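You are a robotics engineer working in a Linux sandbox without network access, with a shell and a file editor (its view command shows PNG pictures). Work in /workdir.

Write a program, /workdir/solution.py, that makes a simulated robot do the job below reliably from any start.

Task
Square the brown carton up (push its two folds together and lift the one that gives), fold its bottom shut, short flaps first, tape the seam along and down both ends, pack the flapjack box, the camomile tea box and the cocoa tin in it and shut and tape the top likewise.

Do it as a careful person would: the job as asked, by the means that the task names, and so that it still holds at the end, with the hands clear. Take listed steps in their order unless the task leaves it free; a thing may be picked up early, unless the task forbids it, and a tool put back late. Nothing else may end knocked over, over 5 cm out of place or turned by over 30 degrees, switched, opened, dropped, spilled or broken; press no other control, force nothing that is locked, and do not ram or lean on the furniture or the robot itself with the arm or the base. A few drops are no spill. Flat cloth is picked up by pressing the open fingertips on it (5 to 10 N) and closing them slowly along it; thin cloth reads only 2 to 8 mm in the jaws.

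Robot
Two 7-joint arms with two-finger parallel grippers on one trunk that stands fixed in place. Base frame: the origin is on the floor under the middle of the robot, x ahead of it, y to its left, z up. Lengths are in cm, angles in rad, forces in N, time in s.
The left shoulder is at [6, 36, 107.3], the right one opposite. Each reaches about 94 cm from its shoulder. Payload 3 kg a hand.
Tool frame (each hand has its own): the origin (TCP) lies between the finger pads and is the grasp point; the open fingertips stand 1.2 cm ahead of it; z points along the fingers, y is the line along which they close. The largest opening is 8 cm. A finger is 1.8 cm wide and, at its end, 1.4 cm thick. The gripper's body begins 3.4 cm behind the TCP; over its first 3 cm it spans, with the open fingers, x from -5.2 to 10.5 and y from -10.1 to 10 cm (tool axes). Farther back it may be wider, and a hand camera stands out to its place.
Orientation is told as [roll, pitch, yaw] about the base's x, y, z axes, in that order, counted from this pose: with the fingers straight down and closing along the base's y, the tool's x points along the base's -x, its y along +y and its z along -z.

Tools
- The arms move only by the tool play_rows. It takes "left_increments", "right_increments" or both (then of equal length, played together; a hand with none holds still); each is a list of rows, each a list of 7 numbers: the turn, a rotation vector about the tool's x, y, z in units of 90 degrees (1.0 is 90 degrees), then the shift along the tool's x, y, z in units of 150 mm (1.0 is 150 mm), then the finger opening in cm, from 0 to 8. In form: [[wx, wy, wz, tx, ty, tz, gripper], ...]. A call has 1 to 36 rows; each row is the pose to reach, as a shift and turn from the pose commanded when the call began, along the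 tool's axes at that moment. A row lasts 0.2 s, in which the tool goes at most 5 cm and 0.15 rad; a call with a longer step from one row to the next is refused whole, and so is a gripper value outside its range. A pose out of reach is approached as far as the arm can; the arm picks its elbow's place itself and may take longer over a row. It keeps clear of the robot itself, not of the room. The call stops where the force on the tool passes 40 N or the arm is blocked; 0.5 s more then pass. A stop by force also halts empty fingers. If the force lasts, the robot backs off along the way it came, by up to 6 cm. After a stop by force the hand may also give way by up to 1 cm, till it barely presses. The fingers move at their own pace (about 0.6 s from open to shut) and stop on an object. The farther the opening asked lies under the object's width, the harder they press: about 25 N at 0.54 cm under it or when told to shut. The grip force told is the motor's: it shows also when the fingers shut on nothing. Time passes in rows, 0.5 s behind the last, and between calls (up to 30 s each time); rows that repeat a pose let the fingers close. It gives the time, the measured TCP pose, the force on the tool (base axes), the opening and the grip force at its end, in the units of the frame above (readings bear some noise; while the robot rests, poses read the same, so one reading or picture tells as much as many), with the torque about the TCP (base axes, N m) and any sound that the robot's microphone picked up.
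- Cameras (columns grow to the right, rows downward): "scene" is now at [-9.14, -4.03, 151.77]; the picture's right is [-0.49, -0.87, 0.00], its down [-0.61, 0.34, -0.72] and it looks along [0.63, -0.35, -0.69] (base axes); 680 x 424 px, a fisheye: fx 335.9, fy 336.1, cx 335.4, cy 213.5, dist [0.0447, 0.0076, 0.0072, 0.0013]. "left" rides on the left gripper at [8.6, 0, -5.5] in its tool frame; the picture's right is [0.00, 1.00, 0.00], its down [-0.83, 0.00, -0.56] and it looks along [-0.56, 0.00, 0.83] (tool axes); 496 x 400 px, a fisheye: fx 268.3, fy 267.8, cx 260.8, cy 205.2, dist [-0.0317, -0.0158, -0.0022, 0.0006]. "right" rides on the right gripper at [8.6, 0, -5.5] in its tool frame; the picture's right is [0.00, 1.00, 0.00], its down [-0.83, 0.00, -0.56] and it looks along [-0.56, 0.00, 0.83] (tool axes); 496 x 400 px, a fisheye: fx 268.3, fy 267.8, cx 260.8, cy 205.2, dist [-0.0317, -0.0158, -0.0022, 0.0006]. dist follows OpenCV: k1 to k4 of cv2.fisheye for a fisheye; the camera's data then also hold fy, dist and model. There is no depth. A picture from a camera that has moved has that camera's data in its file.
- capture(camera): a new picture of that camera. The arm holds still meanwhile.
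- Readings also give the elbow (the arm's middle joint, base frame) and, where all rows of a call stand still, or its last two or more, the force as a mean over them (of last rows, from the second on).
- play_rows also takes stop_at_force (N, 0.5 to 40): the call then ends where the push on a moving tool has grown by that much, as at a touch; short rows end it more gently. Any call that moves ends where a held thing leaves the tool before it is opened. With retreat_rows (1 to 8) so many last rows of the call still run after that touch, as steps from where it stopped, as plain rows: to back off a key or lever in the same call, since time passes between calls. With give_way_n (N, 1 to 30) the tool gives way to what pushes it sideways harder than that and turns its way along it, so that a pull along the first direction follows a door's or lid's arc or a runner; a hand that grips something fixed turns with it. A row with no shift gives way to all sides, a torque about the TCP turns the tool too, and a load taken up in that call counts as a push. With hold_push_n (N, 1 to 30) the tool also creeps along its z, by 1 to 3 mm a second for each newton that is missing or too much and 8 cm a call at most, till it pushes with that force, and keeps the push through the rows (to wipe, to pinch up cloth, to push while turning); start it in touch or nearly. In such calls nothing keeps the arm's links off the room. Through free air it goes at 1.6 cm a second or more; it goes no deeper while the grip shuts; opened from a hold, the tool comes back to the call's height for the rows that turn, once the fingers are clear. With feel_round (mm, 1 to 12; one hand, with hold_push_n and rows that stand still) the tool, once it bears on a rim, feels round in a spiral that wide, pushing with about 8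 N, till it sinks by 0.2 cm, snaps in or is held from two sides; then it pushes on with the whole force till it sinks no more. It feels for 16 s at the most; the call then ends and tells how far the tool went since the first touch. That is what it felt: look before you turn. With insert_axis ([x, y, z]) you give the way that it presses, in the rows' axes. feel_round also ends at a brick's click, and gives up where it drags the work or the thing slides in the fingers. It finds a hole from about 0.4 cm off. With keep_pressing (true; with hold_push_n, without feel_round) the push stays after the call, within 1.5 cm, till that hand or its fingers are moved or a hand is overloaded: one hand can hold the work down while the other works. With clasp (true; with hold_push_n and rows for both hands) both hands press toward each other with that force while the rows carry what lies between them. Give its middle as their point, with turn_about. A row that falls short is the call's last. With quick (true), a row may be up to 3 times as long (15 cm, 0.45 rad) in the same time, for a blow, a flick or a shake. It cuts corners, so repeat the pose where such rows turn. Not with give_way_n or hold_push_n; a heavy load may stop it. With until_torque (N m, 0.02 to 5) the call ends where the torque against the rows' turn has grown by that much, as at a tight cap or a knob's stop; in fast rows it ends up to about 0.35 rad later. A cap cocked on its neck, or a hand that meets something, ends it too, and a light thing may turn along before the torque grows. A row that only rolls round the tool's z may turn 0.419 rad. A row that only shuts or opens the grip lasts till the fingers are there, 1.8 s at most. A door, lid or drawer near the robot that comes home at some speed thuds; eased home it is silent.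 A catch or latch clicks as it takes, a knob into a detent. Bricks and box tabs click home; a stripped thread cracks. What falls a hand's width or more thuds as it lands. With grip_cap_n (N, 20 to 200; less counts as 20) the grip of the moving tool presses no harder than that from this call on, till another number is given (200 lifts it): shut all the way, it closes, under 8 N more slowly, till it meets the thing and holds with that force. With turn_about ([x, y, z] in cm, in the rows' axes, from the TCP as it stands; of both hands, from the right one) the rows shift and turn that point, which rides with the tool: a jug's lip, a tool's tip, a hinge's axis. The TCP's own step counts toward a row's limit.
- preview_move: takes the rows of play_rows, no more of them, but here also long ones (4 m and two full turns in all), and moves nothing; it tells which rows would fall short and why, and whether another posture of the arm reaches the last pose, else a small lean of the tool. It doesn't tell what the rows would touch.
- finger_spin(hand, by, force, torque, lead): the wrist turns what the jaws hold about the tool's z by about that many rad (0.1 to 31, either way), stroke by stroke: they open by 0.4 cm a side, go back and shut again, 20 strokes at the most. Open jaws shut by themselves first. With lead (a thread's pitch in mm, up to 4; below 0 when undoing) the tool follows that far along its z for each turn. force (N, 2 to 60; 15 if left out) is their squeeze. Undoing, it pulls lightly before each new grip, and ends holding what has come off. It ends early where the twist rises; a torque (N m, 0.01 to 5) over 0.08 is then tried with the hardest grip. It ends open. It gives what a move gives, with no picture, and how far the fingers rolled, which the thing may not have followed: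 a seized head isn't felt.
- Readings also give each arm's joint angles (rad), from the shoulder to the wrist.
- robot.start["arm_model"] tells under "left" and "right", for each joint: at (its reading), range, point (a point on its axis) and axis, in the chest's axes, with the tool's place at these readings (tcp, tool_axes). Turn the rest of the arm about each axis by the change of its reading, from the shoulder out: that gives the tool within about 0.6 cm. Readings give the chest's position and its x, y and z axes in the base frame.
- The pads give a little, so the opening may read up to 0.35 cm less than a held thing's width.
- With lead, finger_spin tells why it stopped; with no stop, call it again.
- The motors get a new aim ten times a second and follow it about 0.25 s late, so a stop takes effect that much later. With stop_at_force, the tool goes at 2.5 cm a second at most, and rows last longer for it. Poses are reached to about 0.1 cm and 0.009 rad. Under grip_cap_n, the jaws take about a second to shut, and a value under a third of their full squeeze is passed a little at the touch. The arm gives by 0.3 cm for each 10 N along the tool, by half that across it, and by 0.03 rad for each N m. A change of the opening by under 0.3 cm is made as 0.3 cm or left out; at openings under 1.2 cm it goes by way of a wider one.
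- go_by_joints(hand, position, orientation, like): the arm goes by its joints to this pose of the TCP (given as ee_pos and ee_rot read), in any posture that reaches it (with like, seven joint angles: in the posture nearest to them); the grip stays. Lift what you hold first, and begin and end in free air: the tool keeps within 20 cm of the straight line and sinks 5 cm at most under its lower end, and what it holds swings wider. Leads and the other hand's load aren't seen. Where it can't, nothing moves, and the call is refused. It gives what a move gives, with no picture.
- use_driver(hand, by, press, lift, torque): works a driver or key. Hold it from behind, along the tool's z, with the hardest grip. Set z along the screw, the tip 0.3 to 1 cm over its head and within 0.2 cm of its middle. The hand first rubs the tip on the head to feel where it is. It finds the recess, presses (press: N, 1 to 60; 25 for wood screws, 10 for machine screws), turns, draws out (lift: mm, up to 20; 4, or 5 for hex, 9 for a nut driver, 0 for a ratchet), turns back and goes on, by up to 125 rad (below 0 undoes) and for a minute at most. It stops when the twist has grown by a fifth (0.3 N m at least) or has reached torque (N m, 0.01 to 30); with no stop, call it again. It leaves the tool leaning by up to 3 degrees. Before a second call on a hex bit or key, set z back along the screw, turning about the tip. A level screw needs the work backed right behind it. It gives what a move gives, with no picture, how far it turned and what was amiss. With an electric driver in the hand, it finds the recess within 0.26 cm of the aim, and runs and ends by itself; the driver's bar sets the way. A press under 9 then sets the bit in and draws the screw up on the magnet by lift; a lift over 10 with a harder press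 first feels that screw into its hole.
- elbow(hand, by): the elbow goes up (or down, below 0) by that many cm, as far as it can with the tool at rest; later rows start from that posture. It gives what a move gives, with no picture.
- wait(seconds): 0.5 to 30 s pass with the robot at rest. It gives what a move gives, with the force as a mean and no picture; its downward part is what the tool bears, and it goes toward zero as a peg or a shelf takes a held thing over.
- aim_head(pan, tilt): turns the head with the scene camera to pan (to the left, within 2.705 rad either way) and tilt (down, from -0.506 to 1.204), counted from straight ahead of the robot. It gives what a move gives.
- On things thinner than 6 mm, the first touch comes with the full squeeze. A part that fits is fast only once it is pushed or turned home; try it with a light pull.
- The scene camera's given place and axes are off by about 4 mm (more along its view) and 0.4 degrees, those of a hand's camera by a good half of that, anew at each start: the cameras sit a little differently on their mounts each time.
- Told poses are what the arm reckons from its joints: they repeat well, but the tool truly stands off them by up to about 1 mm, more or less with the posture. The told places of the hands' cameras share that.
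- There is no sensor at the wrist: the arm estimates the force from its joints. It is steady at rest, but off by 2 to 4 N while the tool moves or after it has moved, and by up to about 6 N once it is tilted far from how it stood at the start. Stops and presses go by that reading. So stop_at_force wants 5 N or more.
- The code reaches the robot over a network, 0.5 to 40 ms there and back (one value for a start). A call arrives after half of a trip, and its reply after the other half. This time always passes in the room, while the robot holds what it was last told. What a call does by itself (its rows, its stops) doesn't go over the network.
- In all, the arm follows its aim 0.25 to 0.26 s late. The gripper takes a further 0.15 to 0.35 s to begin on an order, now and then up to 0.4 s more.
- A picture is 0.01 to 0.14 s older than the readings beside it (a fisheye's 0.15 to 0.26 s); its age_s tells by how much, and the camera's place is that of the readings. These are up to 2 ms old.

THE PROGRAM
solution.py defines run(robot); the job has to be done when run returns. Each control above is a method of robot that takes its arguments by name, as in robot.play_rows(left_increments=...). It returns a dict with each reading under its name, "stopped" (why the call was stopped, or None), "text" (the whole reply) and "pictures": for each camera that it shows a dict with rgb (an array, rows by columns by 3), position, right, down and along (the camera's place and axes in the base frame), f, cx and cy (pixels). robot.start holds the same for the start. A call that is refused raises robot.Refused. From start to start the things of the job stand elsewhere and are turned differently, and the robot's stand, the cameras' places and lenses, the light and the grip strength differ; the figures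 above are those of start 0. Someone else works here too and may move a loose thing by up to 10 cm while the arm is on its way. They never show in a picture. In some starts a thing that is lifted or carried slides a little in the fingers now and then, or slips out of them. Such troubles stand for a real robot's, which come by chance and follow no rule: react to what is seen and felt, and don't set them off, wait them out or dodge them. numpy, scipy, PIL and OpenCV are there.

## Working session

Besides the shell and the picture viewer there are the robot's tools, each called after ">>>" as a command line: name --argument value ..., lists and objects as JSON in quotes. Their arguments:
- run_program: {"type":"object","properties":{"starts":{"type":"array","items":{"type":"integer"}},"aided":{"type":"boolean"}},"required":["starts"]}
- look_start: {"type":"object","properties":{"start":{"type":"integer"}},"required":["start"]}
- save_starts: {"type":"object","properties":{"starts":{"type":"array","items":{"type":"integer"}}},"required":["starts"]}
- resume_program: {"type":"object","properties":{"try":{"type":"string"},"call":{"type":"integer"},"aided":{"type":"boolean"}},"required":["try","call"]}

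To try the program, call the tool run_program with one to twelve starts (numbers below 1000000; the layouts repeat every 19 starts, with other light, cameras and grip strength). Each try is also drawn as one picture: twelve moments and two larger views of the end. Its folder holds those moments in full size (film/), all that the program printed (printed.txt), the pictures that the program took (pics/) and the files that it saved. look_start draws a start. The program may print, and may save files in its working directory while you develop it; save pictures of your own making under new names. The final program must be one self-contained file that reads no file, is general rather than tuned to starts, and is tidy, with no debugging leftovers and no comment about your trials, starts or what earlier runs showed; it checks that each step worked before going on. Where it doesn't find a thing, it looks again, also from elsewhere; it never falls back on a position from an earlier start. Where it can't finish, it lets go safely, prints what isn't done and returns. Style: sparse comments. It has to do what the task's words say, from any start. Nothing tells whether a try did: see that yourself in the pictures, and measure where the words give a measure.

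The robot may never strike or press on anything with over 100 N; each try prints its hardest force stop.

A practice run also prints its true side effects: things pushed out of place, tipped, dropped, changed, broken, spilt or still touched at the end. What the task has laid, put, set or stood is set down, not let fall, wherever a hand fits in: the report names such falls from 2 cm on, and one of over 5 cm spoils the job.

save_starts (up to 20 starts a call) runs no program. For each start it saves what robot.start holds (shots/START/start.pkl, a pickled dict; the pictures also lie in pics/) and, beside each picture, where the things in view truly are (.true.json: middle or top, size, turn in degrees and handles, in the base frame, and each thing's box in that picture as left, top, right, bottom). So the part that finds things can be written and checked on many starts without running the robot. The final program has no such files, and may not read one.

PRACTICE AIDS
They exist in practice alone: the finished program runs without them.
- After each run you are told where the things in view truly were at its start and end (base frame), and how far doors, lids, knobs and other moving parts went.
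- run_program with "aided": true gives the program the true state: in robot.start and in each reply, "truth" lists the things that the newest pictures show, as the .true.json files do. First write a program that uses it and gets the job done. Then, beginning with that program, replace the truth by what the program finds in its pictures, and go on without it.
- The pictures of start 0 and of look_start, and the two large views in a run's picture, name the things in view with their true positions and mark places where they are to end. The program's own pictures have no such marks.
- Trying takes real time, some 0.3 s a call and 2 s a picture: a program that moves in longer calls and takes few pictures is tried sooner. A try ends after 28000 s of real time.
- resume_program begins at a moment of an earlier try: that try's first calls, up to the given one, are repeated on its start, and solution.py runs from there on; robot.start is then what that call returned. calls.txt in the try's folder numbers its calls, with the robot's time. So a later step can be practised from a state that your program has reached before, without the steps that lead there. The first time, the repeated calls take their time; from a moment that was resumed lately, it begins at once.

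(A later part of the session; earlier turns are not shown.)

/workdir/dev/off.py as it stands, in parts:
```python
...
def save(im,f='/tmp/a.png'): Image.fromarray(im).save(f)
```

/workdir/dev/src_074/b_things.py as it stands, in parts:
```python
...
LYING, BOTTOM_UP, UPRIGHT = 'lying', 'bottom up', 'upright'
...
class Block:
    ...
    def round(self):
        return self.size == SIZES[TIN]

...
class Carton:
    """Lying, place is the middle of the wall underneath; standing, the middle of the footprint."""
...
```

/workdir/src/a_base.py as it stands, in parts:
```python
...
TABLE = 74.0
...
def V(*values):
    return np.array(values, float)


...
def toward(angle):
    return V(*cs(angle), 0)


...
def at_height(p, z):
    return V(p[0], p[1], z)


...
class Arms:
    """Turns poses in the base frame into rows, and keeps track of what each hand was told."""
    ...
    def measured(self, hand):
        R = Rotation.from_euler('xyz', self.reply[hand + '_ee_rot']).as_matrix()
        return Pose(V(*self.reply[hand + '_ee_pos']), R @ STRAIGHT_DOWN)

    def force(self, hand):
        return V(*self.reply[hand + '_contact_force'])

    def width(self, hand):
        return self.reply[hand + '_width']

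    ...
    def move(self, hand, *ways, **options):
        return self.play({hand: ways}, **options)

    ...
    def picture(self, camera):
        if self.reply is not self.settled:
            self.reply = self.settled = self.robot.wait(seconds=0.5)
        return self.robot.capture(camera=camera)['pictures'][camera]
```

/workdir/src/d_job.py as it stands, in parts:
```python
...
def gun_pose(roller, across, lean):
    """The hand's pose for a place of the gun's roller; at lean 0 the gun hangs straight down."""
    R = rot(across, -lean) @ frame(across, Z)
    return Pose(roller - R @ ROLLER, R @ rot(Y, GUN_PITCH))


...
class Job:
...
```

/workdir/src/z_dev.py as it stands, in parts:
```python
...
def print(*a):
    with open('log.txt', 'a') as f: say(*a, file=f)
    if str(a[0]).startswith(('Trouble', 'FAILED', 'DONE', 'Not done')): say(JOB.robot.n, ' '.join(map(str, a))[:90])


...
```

```bash
cd /workdir && sed -n '/== 3/,/== 4/p' runs/076_start70/log.txt | cut -c1-150 | head -48; echo; sed -n '/== 3/,/== 8/p' runs/076_start68/log.txt | cut -c1-150 | sed -n '22,42p'
```

```text
== 3 shut and tape the bottom 103
  107 carton 1.23 bottom up (66.3,-9.8) -89.6 sk86 r0 l2 f57 n8  | true bottom up (66.2,-9.8) -90.0 sk86 r0 l-2 n0 f55 4s
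    grip right 0.3 42.8
  118 carton 1.26 bottom up (61.9,-3.1) -28.5 sk87 r-2 l0 f56 n4  | true bottom up (61.9,-3.1) -28.0 sk85 r-0 l-3 n0 f54 4s
  126 carton 1.27 bottom up (61.9,-3.0) -30.5 sk90 r-2 l2 f93 n2  | true bottom up (61.9,-2.9) -30.0 sk87 r-0 l-1 n0 f92 4s
  136 carton 1.25 bottom up (63.1,-2.0) -27.4 sk89 r-2 l0 f57 n92  | true bottom up (63.1,-1.9) -27.0 sk87 r-1 l-1 n89 f56 3s
  156 carton 1.19 bottom up (64.2,-2.2) -34.4 sk88 r93 l93 f93 n93  | true bottom up (64.4,-2.2) -34.0 sk88 r90 l90 n90 f90 
  161 gun 1.25 (75.1,-73.0) -5.6   | true (75.0,-73.2) -6.0  
    grip right 2.19 43.0
  172 gun 1.11 (66.3,-44.0) -99.2   | true (66.3,-44.0) -100.0  
    grip right 2.19 43.1
    14.0,-5.0,-70 d-0.07,-0.01 F3,-2 T-0.13 w2.19 L22 
    feel 12.26 gives -0.04
    feel 11.91 gives -0.05
    feel 11.56 gives -0.05
    feel 11.21 gives -0.03
    feel 10.86 gives 0.03
    feel 10.51 gives 0.05
    10.3,-5.0,-70 d0.06,-0.37 F5,-7 T-1.08 w2.21 L26 
    10.3,-3.5,-74 d-0.03,-0.34 F4,-6 T-1.15 w2.21 L26 
    10.3,-2.0,-78 d-0.07,-0.24 F2,-7 T-1.07 w2.21 L26 
    10.3,-0.1,-82 d-0.08,-0.40 F2,-8 T-1.12 w2.21 L26 
    9.4,1.1,0 d0.23,0.35 F3,-6 T-0.17 w2.21 L26 
    8.8,2.0,2 d0.25,0.43 F3,-4 T-0.19 w2.21 L26 
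    feel -0.42 gives 0.08
    feel -0.77 gives 0.10
    feel -1.12 gives 0.14
    3.0,-1.3,2 d1.01,-0.06 F8,-2 T-1.00 w2.21 L26 
    -4.0,-1.3,2 d0.81,-0.06 F8,-2 T-1.06 w2.19 L15 
    -10.5,-1.3,2 d-0.11,0.00 F2,-5 T0.08 w2.21 L4 
    -12.3,-1.1,2 d0.01,0.01 F2,-6 T0.05 w2.19 L4 
    -13.9,-1.1,82 d-0.03,-0.17 F1,-6 T0.74 w2.21 L4 
  at 208 Trouble ['attempt:1657', '<lambda>:1666', 'seal:1491', 'run_tape:1457', 'feel:1427', 'require:25'] [-2.5  0.6  4.4] [ 2.1  1.8 -6.5] 4.0 2.21
Trouble: the roller missed the carton
  221 carton 1.22 bottom up (67.0,6.2) -34.1 sk88 r50 l56 f93 n88  | true bottom up (67.0,6.3) -34.0 sk87 r47 l53 n89 f89 4s
  237 carton 1.20 bottom up (66.9,6.4) -39.1 sk88 r93 l93 f92 n84  | true bottom up (67.2,6.3) -38.0 sk87 r90 l90 n90 f90 
  242 gun 1.14 (64.3,-55.1) -99.6   | true (64.2,-55.2) -100.0  
    grip right 2.19 43.0
  253 gun 1.12 (66.3,-44.2) -99.2   | true (66.2,-44.2) -100.0  
    grip right 2.19 43.2
    14.0,-5.0,-70 d0.23,-0.08 F1,-5 T-0.15 w2.19 L20 
    feel 12.66 gives 0.30
    12.7,-5.0,-70 d0.31,0.04 F9,-4 T-0.60 w2.19 L27 
    12.7,-3.5,-74 d0.30,-0.05 F10,-5 T-0.53 w2.19 L27 r
    12.7,-2.0,-78 d0.33,-0.00 F9,-6 T-0.35 w2.19 L25 
    12.7,-0.1,-82 d0.21,0.50 F7,-3 T0.25 w2.19 L24 r
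    11.8,1.1,0 d-0.16,0.12 F1,-3 T0.08 w2.19 L24 
    11.2,2.0,2 d-0.04,0.10 F2,-7 T0.18 w2.19 L24 

    feel 0.19 gives 0.34
    3.0,0.2,2 d-0.04,0.31 F5,4 T0.10 w2.20 L28 rr
    -4.0,0.2,2 d-0.02,0.29 F5,3 T0.13 w2.20 L22 rr
    -10.5,0.2,2 d-0.04,0.29 F5,5 T0.12 w2.20 L22 r
    -12.3,0.4,2 d0.00,-0.02 F4,-5 T0.09 w2.20 L22 
    -13.9,-1.1,82 d-0.10,-0.17 F4,-5 T0.23 w2.20 L23 
    feel 11.26 gives 0.28
    -11.2,-4.8,82 d-0.36,-0.07 F-4,-3 T0.53 w2.20 L26 r
    -11.2,-4.8,60 d-0.09,-0.02 F2,-4 T0.41 w2.26 L26 
    -11.2,-4.8,45 d-0.12,0.04 F1,-6 T0.55 w2.26 L25 
    -11.2,-4.8,38 d-0.36,-0.02 F-2,-3 T0.64 w2.26 L26 S
    -13.2,-4.8,36 d-0.01,0.08 F3,-4 T0.06 w2.23 L26 
  STOP 213 stopped in row 5 (right hand): the held thing left the tool; the commanded pose is now the measured one
  at 213 Trouble ['attempt:1657', '<lambda>:1666', 'seal:1492', 'lay_gun_down:1389', 'mv:1803', 'move:207', 'play:186', 'check_holds:204'] [-1.6  0.2 
Trouble: a thing slipped out of the right hand
  222 gun 1.34 (81.4,-29.9) 140.8   | true (81.3,-30.2) 140.0  
  225 gun 1.31 (81.4,-29.9) 141.1   | true (81.3,-30.2) 140.0  
  235 gun 1.05 (68.7,-41.9) 114.6   | true (68.8,-42.6) 114.0  
    grip right 2.2 24.0
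  246 gun 1.00 (66.4,-43.9) -108.0   | true (66.4,-43.4) -110.0  
    grip right 2.2 24.2
```

```bash
cd /workdir && sed -n '/== 3/,$p' runs/076_start66/log.txt | cut -c1-150 | sed -n '6,42p'
```

```text
  132 carton 1.20 bottom up (63.0,-2.4) -35.6 sk90 r0 l2 f58 n92  | true bottom up (62.7,-2.2) -34.0 sk87 r-1 l-1 n90 f55 3s
    grip right 0.32 36.2
  143 carton 1.22 bottom up (62.3,-3.0) -29.5 sk90 r2 l2 f58 n76  | true bottom up (61.9,-2.8) -28.0 sk87 r-0 l-1 n73 f55 3s
  163 carton 1.18 bottom up (63.6,-2.7) -36.2 sk89 r93 l93 f92 n81  | true bottom up (63.4,-2.9) -35.0 sk88 r90 l90 n90 f90 
  168 gun 1.24 (77.3,-55.7) 1.8   | true (77.1,-55.2) 1.0  
    grip right 2.18 35.6
  179 gun 1.11 (65.7,-43.8) -99.3   | true (66.4,-43.9) -100.0  
    grip right 2.18 36.4
    14.0,-5.0,-70 d-0.05,-0.07 F2,-6 T-0.38 w2.18 L23 
    feel 12.31 gives 0.36
    12.4,-5.0,-70 d0.30,0.05 F8,-6 T-0.61 w2.18 L27 
    12.4,-3.5,-74 d0.30,-0.04 F7,-6 T-0.55 w2.18 L28 r
    12.4,-2.0,-78 d0.31,-0.13 F7,-6 T-0.59 w2.18 L28 
    12.4,-0.1,-82 d0.32,-0.07 F11,-8 T-0.41 w2.18 L28 r
    11.5,1.1,0 d-0.11,0.11 F-0,-6 T0.03 w2.18 L27 
    10.9,2.0,2 d-0.09,0.10 F1,-5 T0.02 w2.18 L27 
    feel 0.91 gives 0.18
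    feel 0.56 gives 0.15
    feel 0.21 gives 0.27
    3.0,0.2,2 d1.57,0.35 F10,2 T-1.83 w2.98 L26 rr
    -4.0,0.2,2 d1.03,-0.03 F7,-6 T-1.07 w2.32 L19 
    -10.5,0.2,2 d0.86,-0.05 F6,-5 T-0.96 w2.92 L20 
    -12.3,0.3,2 d0.42,-0.13 F2,-5 T-0.37 w2.48 L20 
    -13.9,-1.1,82 d-0.07,-0.25 F-0,-5 T0.28 w2.18 L18 S
  at 210 Trouble ['attempt:1657', '<lambda>:1666', 'seal:1491', 'run_tape:1457', 'feel:1427', 'require:25'] [-0.9 -2.  18.4] [ 0.1  1.5 -6.9] 4.0 2.18
Trouble: the roller missed the carton
  223 carton 1.01 bottom up (58.2,15.3) -84.8 sk90 r93 l93 f92 n93  | true bottom up (58.0,15.3) -85.0 sk87 r89 l90 n90 f90 4s
  223 untaped 1.01 23  
  226 untaped 1.01 23  
  229 untaped 1.01 23  
  234 carton 1.12 bottom up (58.3,15.8) -85.3 sk84 r93 l93 f92 n90  | true bottom up (58.2,15.3) -85.0 sk87 r90 l90 n90 f90 
  239 gun 1.17 (65.2,-45.1) -99.8   | true (65.7,-45.3) -100.0  
    grip right 2.18 36.0
    14.0,-5.0,-70 d0.46,-0.51 F9,-6 T-0.78 w2.28 L26 
    feel 14.05 gives 0.38
    14.1,-5.0,-70 d0.28,-0.01 F9,-5 T-0.78 w2.28 L26 
    14.1,-3.5,-74 d0.41,-0.04 F11,-7 T-0.88 w2.28 L26 
```

```bash
cd /workdir && sed -n '168,212p' runs/076_start70/calls.txt | cut -c1-160; ls runs/076_start70/film; ls runs/076_start70/*.pkl | xargs -n1 basename | tr '\n' ' ' | cut -c1-600
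```

```text
168 363.9 s play_rows
169 366.3 s go_by_joints
170 367.4 s play_rows
171 368.4 s wait
172 368.5 s capture
173 370.0 s play_rows
174 373.4 s play_rows
175 374.9 s play_rows
176 377.8 s play_rows
177 382.0 s play_rows
178 384.1 s play_rows
179 388.4 s play_rows
180 389.1 s play_rows
181 389.8 s play_rows
182 390.6 s play_rows
183 391.3 s play_rows
184 392.1 s play_rows
185 392.8 s play_rows
186 393.6 s play_rows
187 394.3 s play_rows
188 395.3 s play_rows
189 396.2 s play_rows
190 397.1 s play_rows
191 404.9 s play_rows
192 409.6 s play_rows
193 411.0 s play_rows
194 417.1 s play_rows
195 418.0 s play_rows
196 418.8 s play_rows
197 419.5 s play_rows
198 420.3 s play_rows
199 423.7 s play_rows
200 426.4 s play_rows
201 429.8 s go_by_joints
202 431.1 s play_rows
203 432.9 s play_rows
204 435.2 s play_rows
205 437.5 s play_rows
206 438.9 s play_rows
207 445.0 s play_rows
208 451.8 s play_rows
209 451.8 s capture
210 456.2 s play_rows
211 459.1 s play_rows
212 462.0 s play_rows
00_0s.png
01_39s.png
02_86s.png
03_130s.png
04_222s.png
05_313s.png
06_477s.png
07_655s.png
08_788s.png
09_894s.png
10_1111s.png
11_1267s.png
004_left.pkl 005_right.pkl 009_left.pkl 020_left.pkl 031_left.pkl 037_left.pkl 040_left.pkl 051_right.pkl 058_right.pkl 065_right.pkl 089_left.pkl 090_right.pkl 102_left.pkl 103_right.pkl 106_left.pkl 107_right.pkl 117_left.pkl 118_right.pkl 125_left.pkl 126_right.pkl 135_left.pkl 136_right.pkl 156_right.pkl 161_right.pkl 172_right.pkl 209_scene.pkl 220_left.pkl 221_right.pkl 237_right.pkl 242_right.pkl 253_right.pkl 299_left.pkl 300_right.pkl 303_left.pkl 304_right.pkl 317_left.pkl 318_right.pkl 324_left.pkl 325_right.pkl 328_left.pkl 329_right.pkl 333_left.pkl 336_left.pkl 348_left.pkl 352_l
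```

```bash
cd /workdir && cat src/a_base.py src/b_things.py > solution.py && cat >> solution.py <<'E'

def run(robot):
    A = Arms(robot)
    def show(tag):
        r = robot.capture(camera='scene')
        T = {t['name']: t for t in r.get('truth', [])}
        print(tag, [(k[:12], np.round(T[k]['centre'], 1).tolist(), T[k]['yaw'], T[k]['tilt']) for k in ('brown carton', 'red tape gun') if k in T])
    print(robot.start['text'][:900])
    show('start')
    robot.capture(camera='left'); robot.capture(camera='right')
    A.aim['right'].gap = 0.0
    s = toward(-34.4)
    for k in range(4):
        A.move('right', A.aim['right'] - s * 0.9, step=0.3)
        print(k, A.force('right'), A.reply['right_torque'], A.measured('right').p - A.aim['right'].p, A.width('right'))
        show(k)
    robot.capture(camera='left')
E
```

```text
(no output)
```

>>> resume_program --try "076_start70" --call 178 --aided true

```text
start 70: the program ran to its end; ended at 389 s after 12 calls; force stops 0; side effects: welcome carton back bottom is still touched; welcome carton front bottom is still touched; welcome gun is still touched; picture: runs/077_start70/film.png
truly, at the start (base frame, cm): brown carton middle [69.9, -29.0, 74.2], turned -114.0 degrees; flapjack box middle [72.1, 4.7, 76.1], turned 23.0 degrees; brown carton inside top [65.4, -27.0, 81.8], turned -114.0 degrees; camomile tea box middle [86.3, -1.0, 76.4], turned 114.0 degrees; cocoa tin middle [59.4, -2.5, 76.8], turned 23.0 degrees; brown carton back bottom flap middle [55.3, -38.9, 75.1], turned to 0.0 degrees (shut 90.0, open 0.0); brown carton right bottom flap middle [54.2, -42.3, 74.4], turned to -0.0 degrees (shut 90.0, open 0.0); brown carton back wall middle [63.9, -42.7, 75.1], turned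 to 178.0 degrees (shut 90.0, open 0.0); brown carton front bottom flap middle [61.3, -25.2, 74.2], turned to 0.0 degrees (shut 90.0, open 0.0); brown carton left bottom flap middle [63.1, -22.2, 74.8], turned to 0.0 degrees (shut 90.0, open 0.0); brown carton left wall middle [71.3, -25.8, 74.8], turned to 2.0 degrees (shut 90.0, open 0.0); brown carton back top flap middle [72.5, -46.5, 75.1], turned to 0.0 degrees (shut 90.0, open 0.0); brown carton front top flap middle [78.5, -32.8, 74.2], turned to 0.0 degrees (shut 90.0, open 0.0); brown carton left top flap middle [79.6, -29.4, 74.8], turned to 0.0 degrees (shut 90.0, open 0.0)
truly, at the end (base frame, cm): brown carton middle [62.1, -6.6, 87.1], turned -20.0 degrees; flapjack box middle [75.0, 26.4, 76.1], turned -90.0 degrees; brown carton inside top [64.7, 0.6, 92.1], turned -20.0 degrees; camomile tea box middle [65.4, 26.3, 76.4], turned 90.0 degrees; cocoa tin middle [56.1, 26.2, 76.8], turned 23.0 degrees; brown carton left bottom flap middle [58.0, 2.9, 92.3], turned to 90.0 degrees (shut 90.0, open 0.0); brown carton left wall middle [54.4, 4.3, 87.1], turned to 87.4 degrees (shut 90.0, open 0.0); brown carton front bottom flap middle [63.4, -3.0, 92.7], turned to 90.3 degrees (shut 90.0, open 0.0); brown carton back bottom flap middle [66.6, 4.1, 92.7], turned to 90.3 degrees (shut 90.0, open 0.0); brown carton back wall middle [67.9, 7.7, 87.1], turned to 92.6 degrees (shut 90.0, open 0.0); brown carton left top flap middle [54.4, 4.3, 78.1], turned to -0.0 degrees (shut 90.0, open 0.0); red tape gun middle [74.7, -14.7, 83.6], turned 161.0 degrees; brown carton front top flap middle [62.0, -6.7, 77.8], turned to -1.7 degrees (shut 90.0, open 0.0); brown carton right wall middle [75.5, -3.2, 87.1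], turned to 87.4 degrees (shut 90.0, open 0.0); carton leaflet middle [106.4, -25.5, 87.3], turned -96.0 degrees; brown carton right top flap middle [75.5, -3.2, 78.1], turned to 0.0 degrees (shut 90.0, open 0.0)
truly, parts that move: brown carton back bottom flap turns from 90 (shut) to 0 (open) degrees: 0 at the start, -5.3 to 90.3 on the way, 90.3 at the end; brown carton right bottom flap turns from 90 (shut) to 0 (open) degrees: -0 at the start, -0 to 110.5 on the way, 90 at the end; brown carton back wall turns from 90 (shut) to 0 (open) degrees: 178 at the start, 89 to 178 on the way, 92.6 at the end; brown carton front bottom flap turns from 90 (shut) to 0 (open) degrees: 0 at the start, -1.4 to 90.3 on the way, 90.3 at the end; brown carton left bottom flap turns from 90 (shut) to 0 (open) degrees: 0 at the start, 0 to 112.1 on the way, 90 at the end; brown carton left wall turns from 90 (shut) to 0 (open) degrees: 2 at the start, 2 to 91 on the way, 87.4 at the end; brown carton back top flap turns from 90 (shut) to 0 (open) degrees: 0 at the start, -0.3 to 1.9 on the way, 1 at the end; brown carton front top flap turns from 90 (shut) to 0 (open) degrees: 0 at the start, -2.1 to 1.5 on the way, -1.7 at the end
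clock: 384.1
left_ee_pos: [56.38, 1.82, 94.31]
left_ee_rot: [0.0, -0.707, -0.471]
left_contact_force: [1.4, 6.6, 21.5]
left_torque: [-0.23, 0.06, 0.14]
left_width: 2.45
left_grip_force: 0.0
left_joint angles: [0.623, 0.309, -0.183, 2.114, -1.847, -0.059, 1.866]
left_elbow: [20.99, 27.11, 134.91]
right_ee_pos: [90.63, -20.58, 90.81]
right_ee_rot: [-1.66, 0.344, 2.318]
right_contact_force: [0.0, -5.1, -2.4]
right_torque: [-0.16, -0.05, 1.34]
right_width: 2.19
right_grip_force: 42.8
right_joint angles: [0.099, 1.073, -0.056, 1.216, 2.313, 1.051, 1.857]
right_elbow: [37.59, -33.29, 115.2]
right joints allow a turn about the tool's z of: [0.349, -5.76]
chest position: [-0.06, -0.01, 107.31]
chest axes: [[1.0, 0.0, 0.0005], [0.0, 1.0, 0.0], [-0.0005, 0.0, 1.0]]
head pan, tilt: [-0.15, 0.723]
start [('brown carton', [61.9, -6.8, 87.1], -21.0, 90), ('red tape gun', [77.5, -16.3, 83.9], 160.0, 86)]
0 [ 3.2 -7.3 -3.9] [-0.35, -0.49, 1.59] [ 0.10260215 -0.0384703  -0.01      ] 2.19
0 [('brown carton', [62.0, -6.7, 87.1], -21.0, 90), ('red tape gun', [76.9, -15.9, 83.6], 160.0, 86)]
1 [ 2.7 -6.8 -5.4] [-0.46, -0.73, 1.61] [ 0.1552043  -0.06694061 -0.11      ] 2.19
1 [('brown carton', [62.0, -6.7, 87.1], -20.0, 90), ('red tape gun', [76.3, -15.5, 83.6], 161.0, 86)]
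2 [ 3.3 -6.3 -5. ] [-0.31, -0.62, 1.82] [ 0.08780645 -0.05541091 -0.15      ] 2.19
2 [('brown carton', [62.0, -6.6, 87.1], -20.0, 90), ('red tape gun', [75.4, -15.0, 83.6], 161.0, 86)]
3 [ 2.9 -7.3 -5.8] [-0.42, -0.74, 1.77] [ 0.16040859 -0.10388121 -0.1       ] 2.19
3 [('brown carton', [62.1, -6.6, 87.1], -20.0, 90), ('red tape gun', [74.7, -14.7, 83.6], 161.0, 86)]
```

```bash
cd /workdir && ls runs/077_start70/pics; python - <<'E'
from PIL import Image
import glob
fs=sorted(glob.glob('/workdir/runs/077_start70/pics/*.png'))
fs=[f for f in fs if not f.split('/')[-1].startswith('000')]
im=[Image.open(f).convert('RGB') for f in fs[:3]]
M=Image.new('RGB',(1360,850))
M.paste(im[0].crop((170,60,510,272)).resize((680,424),Image.LANCZOS),(0,0)); M.paste(im[1],(680,0)); M.paste(im[2],(0,430))
M.paste(Image.open('/workdir/runs/077_start70/film.png').convert('RGB').resize((680,424)),(680,425))
M.save('/tmp/a.png'); print(Image.open('/workdir/runs/077_start70/film.png').size)
E
```

```text
217_scene.json
217_scene.png
218_left.json
218_left.png
219_right.json
219_right.png
221_scene.json
221_scene.png
223_scene.json
223_scene.png
225_scene.json
225_scene.png
227_scene.json
227_scene.png
228_left.json
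228_left.png
(1280, 1000)
```

View /tmp/a.png

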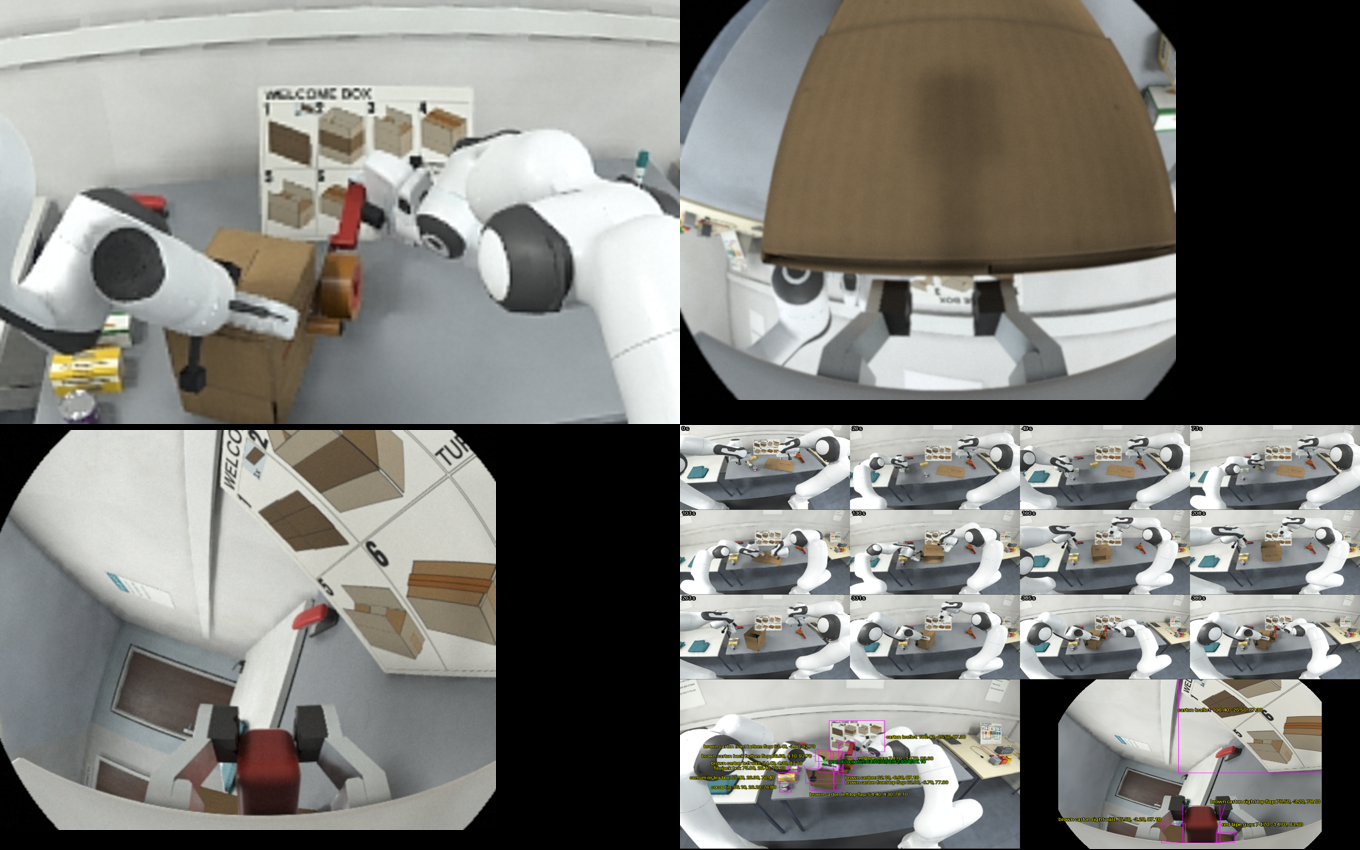

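```bash
cd /workdir; sed -n '/== 3/,/== 4/p' runs/076_start72/log.txt | cut -c1-130 | sed -n '5,14p'; sed -n '160,176p' runs/076_start72/calls.txt | tr '\n' ';'
```

```text
  117 carton 1.25 bottom up (62.2,-3.1) -31.2 sk89 r-2 l2 f88 n0  | true bottom up (62.2,-3.2) -31.0 sk87 r-0 l-1 n0 f95 4s
  127 carton 1.25 bottom up (62.3,-2.5) -32.6 sk89 r-2 l0 f58 n93  | true bottom up (62.4,-2.6) -32.0 sk87 r-1 l-1 n90 f55 4s
    grip right 0.31 29.0
  138 carton 1.29 bottom up (62.0,-3.2) -28.9 sk89 r0 l2 f58 n90  | true bottom up (62.1,-3.3) -28.0 sk87 r-0 l-1 n84 f55 3s
  158 carton 1.17 bottom up (63.3,-3.5) -35.9 sk88 r93 l92 f93 n92  | true bottom up (63.4,-3.5) -35.0 sk88 r90 l90 n90 f90 
  163 gun 1.19 (71.5,-73.3) 14.8   | true (71.2,-73.2) 14.0  
    grip right 2.2 28.9
  174 gun 1.05 (66.2,-43.8) -100.0   | true (66.3,-43.7) -100.0  
    grip right 2.2 28.8
    14.0,-5.0,-70 d0.00,-0.08 F0,-5 T-0.82 w2.20 L18 
160 349.4 s go_by_joints;161 350.5 s play_rows;162 351.5 s wait;163 351.5 s capture;164 353.4 s play_rows;165 357.4 s play_rows;166 358.9 s play_rows;167 364.2 s play_rows;168 365.3 s play_rows;169 366.3 s play_rows;170 370.8 s play_rows;171 373.1 s go_by_joints;172 374.2 s play_rows;173 375.2 s wait;174 375.2 s capture;175 376.7 s play_rows;176 380.1 s play_rows;
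```

```bash
cd /workdir && cat src/a_base.py src/b_things.py src/c_see.py src/d_job.py > solution.py && cat >> solution.py <<'E'

def run(robot):
    job = Job(robot); A = job.arms
    A.aim['right'].gap = 0.0; A.aim['left'].gap = 2.5
    box = job.carton = Carton(BOTTOM_UP, V(63.3, -3.5, 74), -35.9)
    s, t = box.along, box.across
    end = at_height(box.place + s * 15, box.rim - 0.8)
    A.picture('right')
    A.move('right', gun_pose(at_height(end - t * 22, TABLE + 9), t, 0), gun_pose(end - t * 13, t, -30), step=3, turn=0.1)
    A.picture('right')
    top = at_height(box.place, box.rim + 0.22)
    def roll(a, h, step=0.5):
        A.move('right', gun_pose(top + s * a + Z * h, t, 2), step=step, turn=0.1)
        snd = ' '.join(l for l in A.reply['text'].split('\n') if 'heard' in l)
        return 'r' * snd.count('rip') + 'S' * snd.count('snap') + '%.0f ' % A.force('right')[2]
    A.move('right', gun_pose(end - t * 13 + Z * 7, t, 2), step=3, turn=0.1)
    A.picture('right')
    for k in range(8):
        out = roll(10, 7, 3) + roll(10, 1.5, 2) + roll(10, 0.75, 0.3) + roll(5, 0.75) + roll(5, 8, 2)
        print(k, out)
    A.picture('scene')
E
```

```text
(no output)
```

>>> resume_program --try "076_start72" --call 178

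```text
start 72: the program ran to its end; ended at 452 s after 50 calls; force stops 0; side effects: welcome carton back bottom is still touched; welcome carton front bottom is still touched; welcome gun is still touched; picture: runs/078_start72/film.png
truly, at the start (base frame, cm): brown carton middle [66.1, -29.8, 74.2], turned -98.0 degrees; flapjack box middle [69.5, -5.8, 76.1], turned 68.0 degrees; brown carton inside top [61.2, -29.1, 81.8], turned -98.0 degrees; camomile tea box middle [83.6, 8.1, 76.4], turned 13.0 degrees; cocoa tin middle [71.1, 6.5, 76.8], turned -6.0 degrees; brown carton back bottom flap middle [54.7, -43.3, 75.1], turned to 0.0 degrees (shut 90.0, open 0.0); brown carton back wall middle [64.0, -44.6, 75.1], turned to 178.0 degrees (shut 90.0, open 0.0); brown carton front bottom flap middle [56.8, -28.5, 74.2], turned to 0.0 degrees (shut 90.0, open 0.0); brown carton left bottom flap middle [57.7, -25.0, 74.8], turned to 0.0 degrees (shut 90.0, open 0.0); brown carton back top flap middle [73.3, -45.9, 75.1], turned to 0.0 degrees (shut 90.0, open 0.0); brown carton left wall middle [66.6, -26.3, 74.8], turned to 2.0 degrees (shut 90.0, open 0.0); brown carton front top flap middle [75.4, -31.1, 74.2], turned to 0.0 degrees (shut 90.0, open 0.0)
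truly, at the end (base frame, cm): brown carton middle [58.8, -9.6, 87.1], turned -35.0 degrees; flapjack box middle [59.2, 26.0, 76.1], turned 90.0 degrees; brown carton inside top [63.2, -3.3, 92.1], turned -35.0 degrees; camomile tea box middle [78.2, 26.1, 76.4], turned 90.0 degrees; cocoa tin middle [68.8, 26.2, 76.8], turned 25.0 degrees; brown carton left bottom flap middle [57.4, 0.7, 92.3], turned to 90.0 degrees (shut 90.0, open 0.0); red tape gun middle [71.4, -9.1, 115.0], turned -37.0 degrees; brown carton left wall middle [54.3, 3.0, 87.1], turned to 87.5 degrees (shut 90.0, open 0.0); brown carton front bottom flap middle [61.0, -6.4, 92.7], turned to 90.3 degrees (shut 90.0, open 0.0); brown carton back bottom flap middle [65.9, -0.5, 92.7], turned to 90.3 degrees (shut 90.0, open 0.0); brown carton back wall middle [68.1, 2.7, 87.1], turned to 92.5 degrees (shut 90.0, open 0.0); brown carton left top flap middle [54.3, 3.0, 78.1], turned to 0.0 degrees (shut 90.0, open 0.0); brown carton front top flap middle [58.8, -9.6, 77.8], turned to -0.8 degrees (shut 90.0, open 0.0); brown carton back top flap middle [68.1, 2.6, 77.8], turned to 1.4 degrees (shut 90.0, open 0.0)
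truly, parts that move: brown carton back bottom flap turns from 90 (shut) to 0 (open) degrees: 0 at the start, -5 to 90.3 on the way, 90.3 at the end; brown carton back wall turns from 90 (shut) to 0 (open) degrees: 178 at the start, 89.1 to 178 on the way, 92.5 at the end; brown carton front bottom flap turns from 90 (shut) to 0 (open) degrees: 0 at the start, -1.4 to 90.3 on the way, 90.3 at the end; brown carton left bottom flap turns from 90 (shut) to 0 (open) degrees: 0 at the start, 0 to 111.8 on the way, 90 at the end; brown carton back top flap turns from 90 (shut) to 0 (open) degrees: 0 at the start, 0 to 1.7 on the way, 1.4 at the end; brown carton left wall turns from 90 (shut) to 0 (open) degrees: 2 at the start, 2 to 90.9 on the way, 87.5 at the end; brown carton front top flap turns from 90 (shut) to 0 (open) degrees: 0 at the start, -1 to 1.3 on the way, -0.8 at the end; brown carton left top flap turns from 90 (shut) to 0 (open) degrees: 0 at the start, 0 to 0 on the way, 0 at the end
0 -5 -5 r6 r6 -7 
1 -6 -5 rS6 r7 -6 
2 -5 -4 rS6 r4 -6 
3 -5 -6 r4 r4 -6 
4 -5 -4 r7 r5 -5 
5 -5 -4 r7 r4 -7 
6 -7 -3 r5 r7 -8 
7 -5 -5 r5 r6 -7
```

```bash
cd /workdir && ls runs/078_start72/pics && python - <<'E'
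from PIL import Image
import glob
fs=sorted(glob.glob('/workdir/runs/078_start72/pics/*.png'))
fs=[f for f in fs if not f.split('/')[-1].startswith('000')]
im=[Image.open(f).convert('RGB') for f in fs]
M=Image.new('RGB',(1490,850))
for k in range(3): M.paste(im[k],(496*k,0))
M.paste(im[3].crop((200,100,440,260)).resize((660,440),Image.LANCZOS),(0,405))
M.paste(Image.open(sorted(glob.glob('/workdir/runs/078_start72/film/*'))[-1]).convert('RGB').resize((680,424)),(680,405))
M.save('/tmp/a.png')
E
```

```text
220_right.json
220_right.png
223_right.json
223_right.png
226_right.json
226_right.png
271_scene.json
271_scene.png
```

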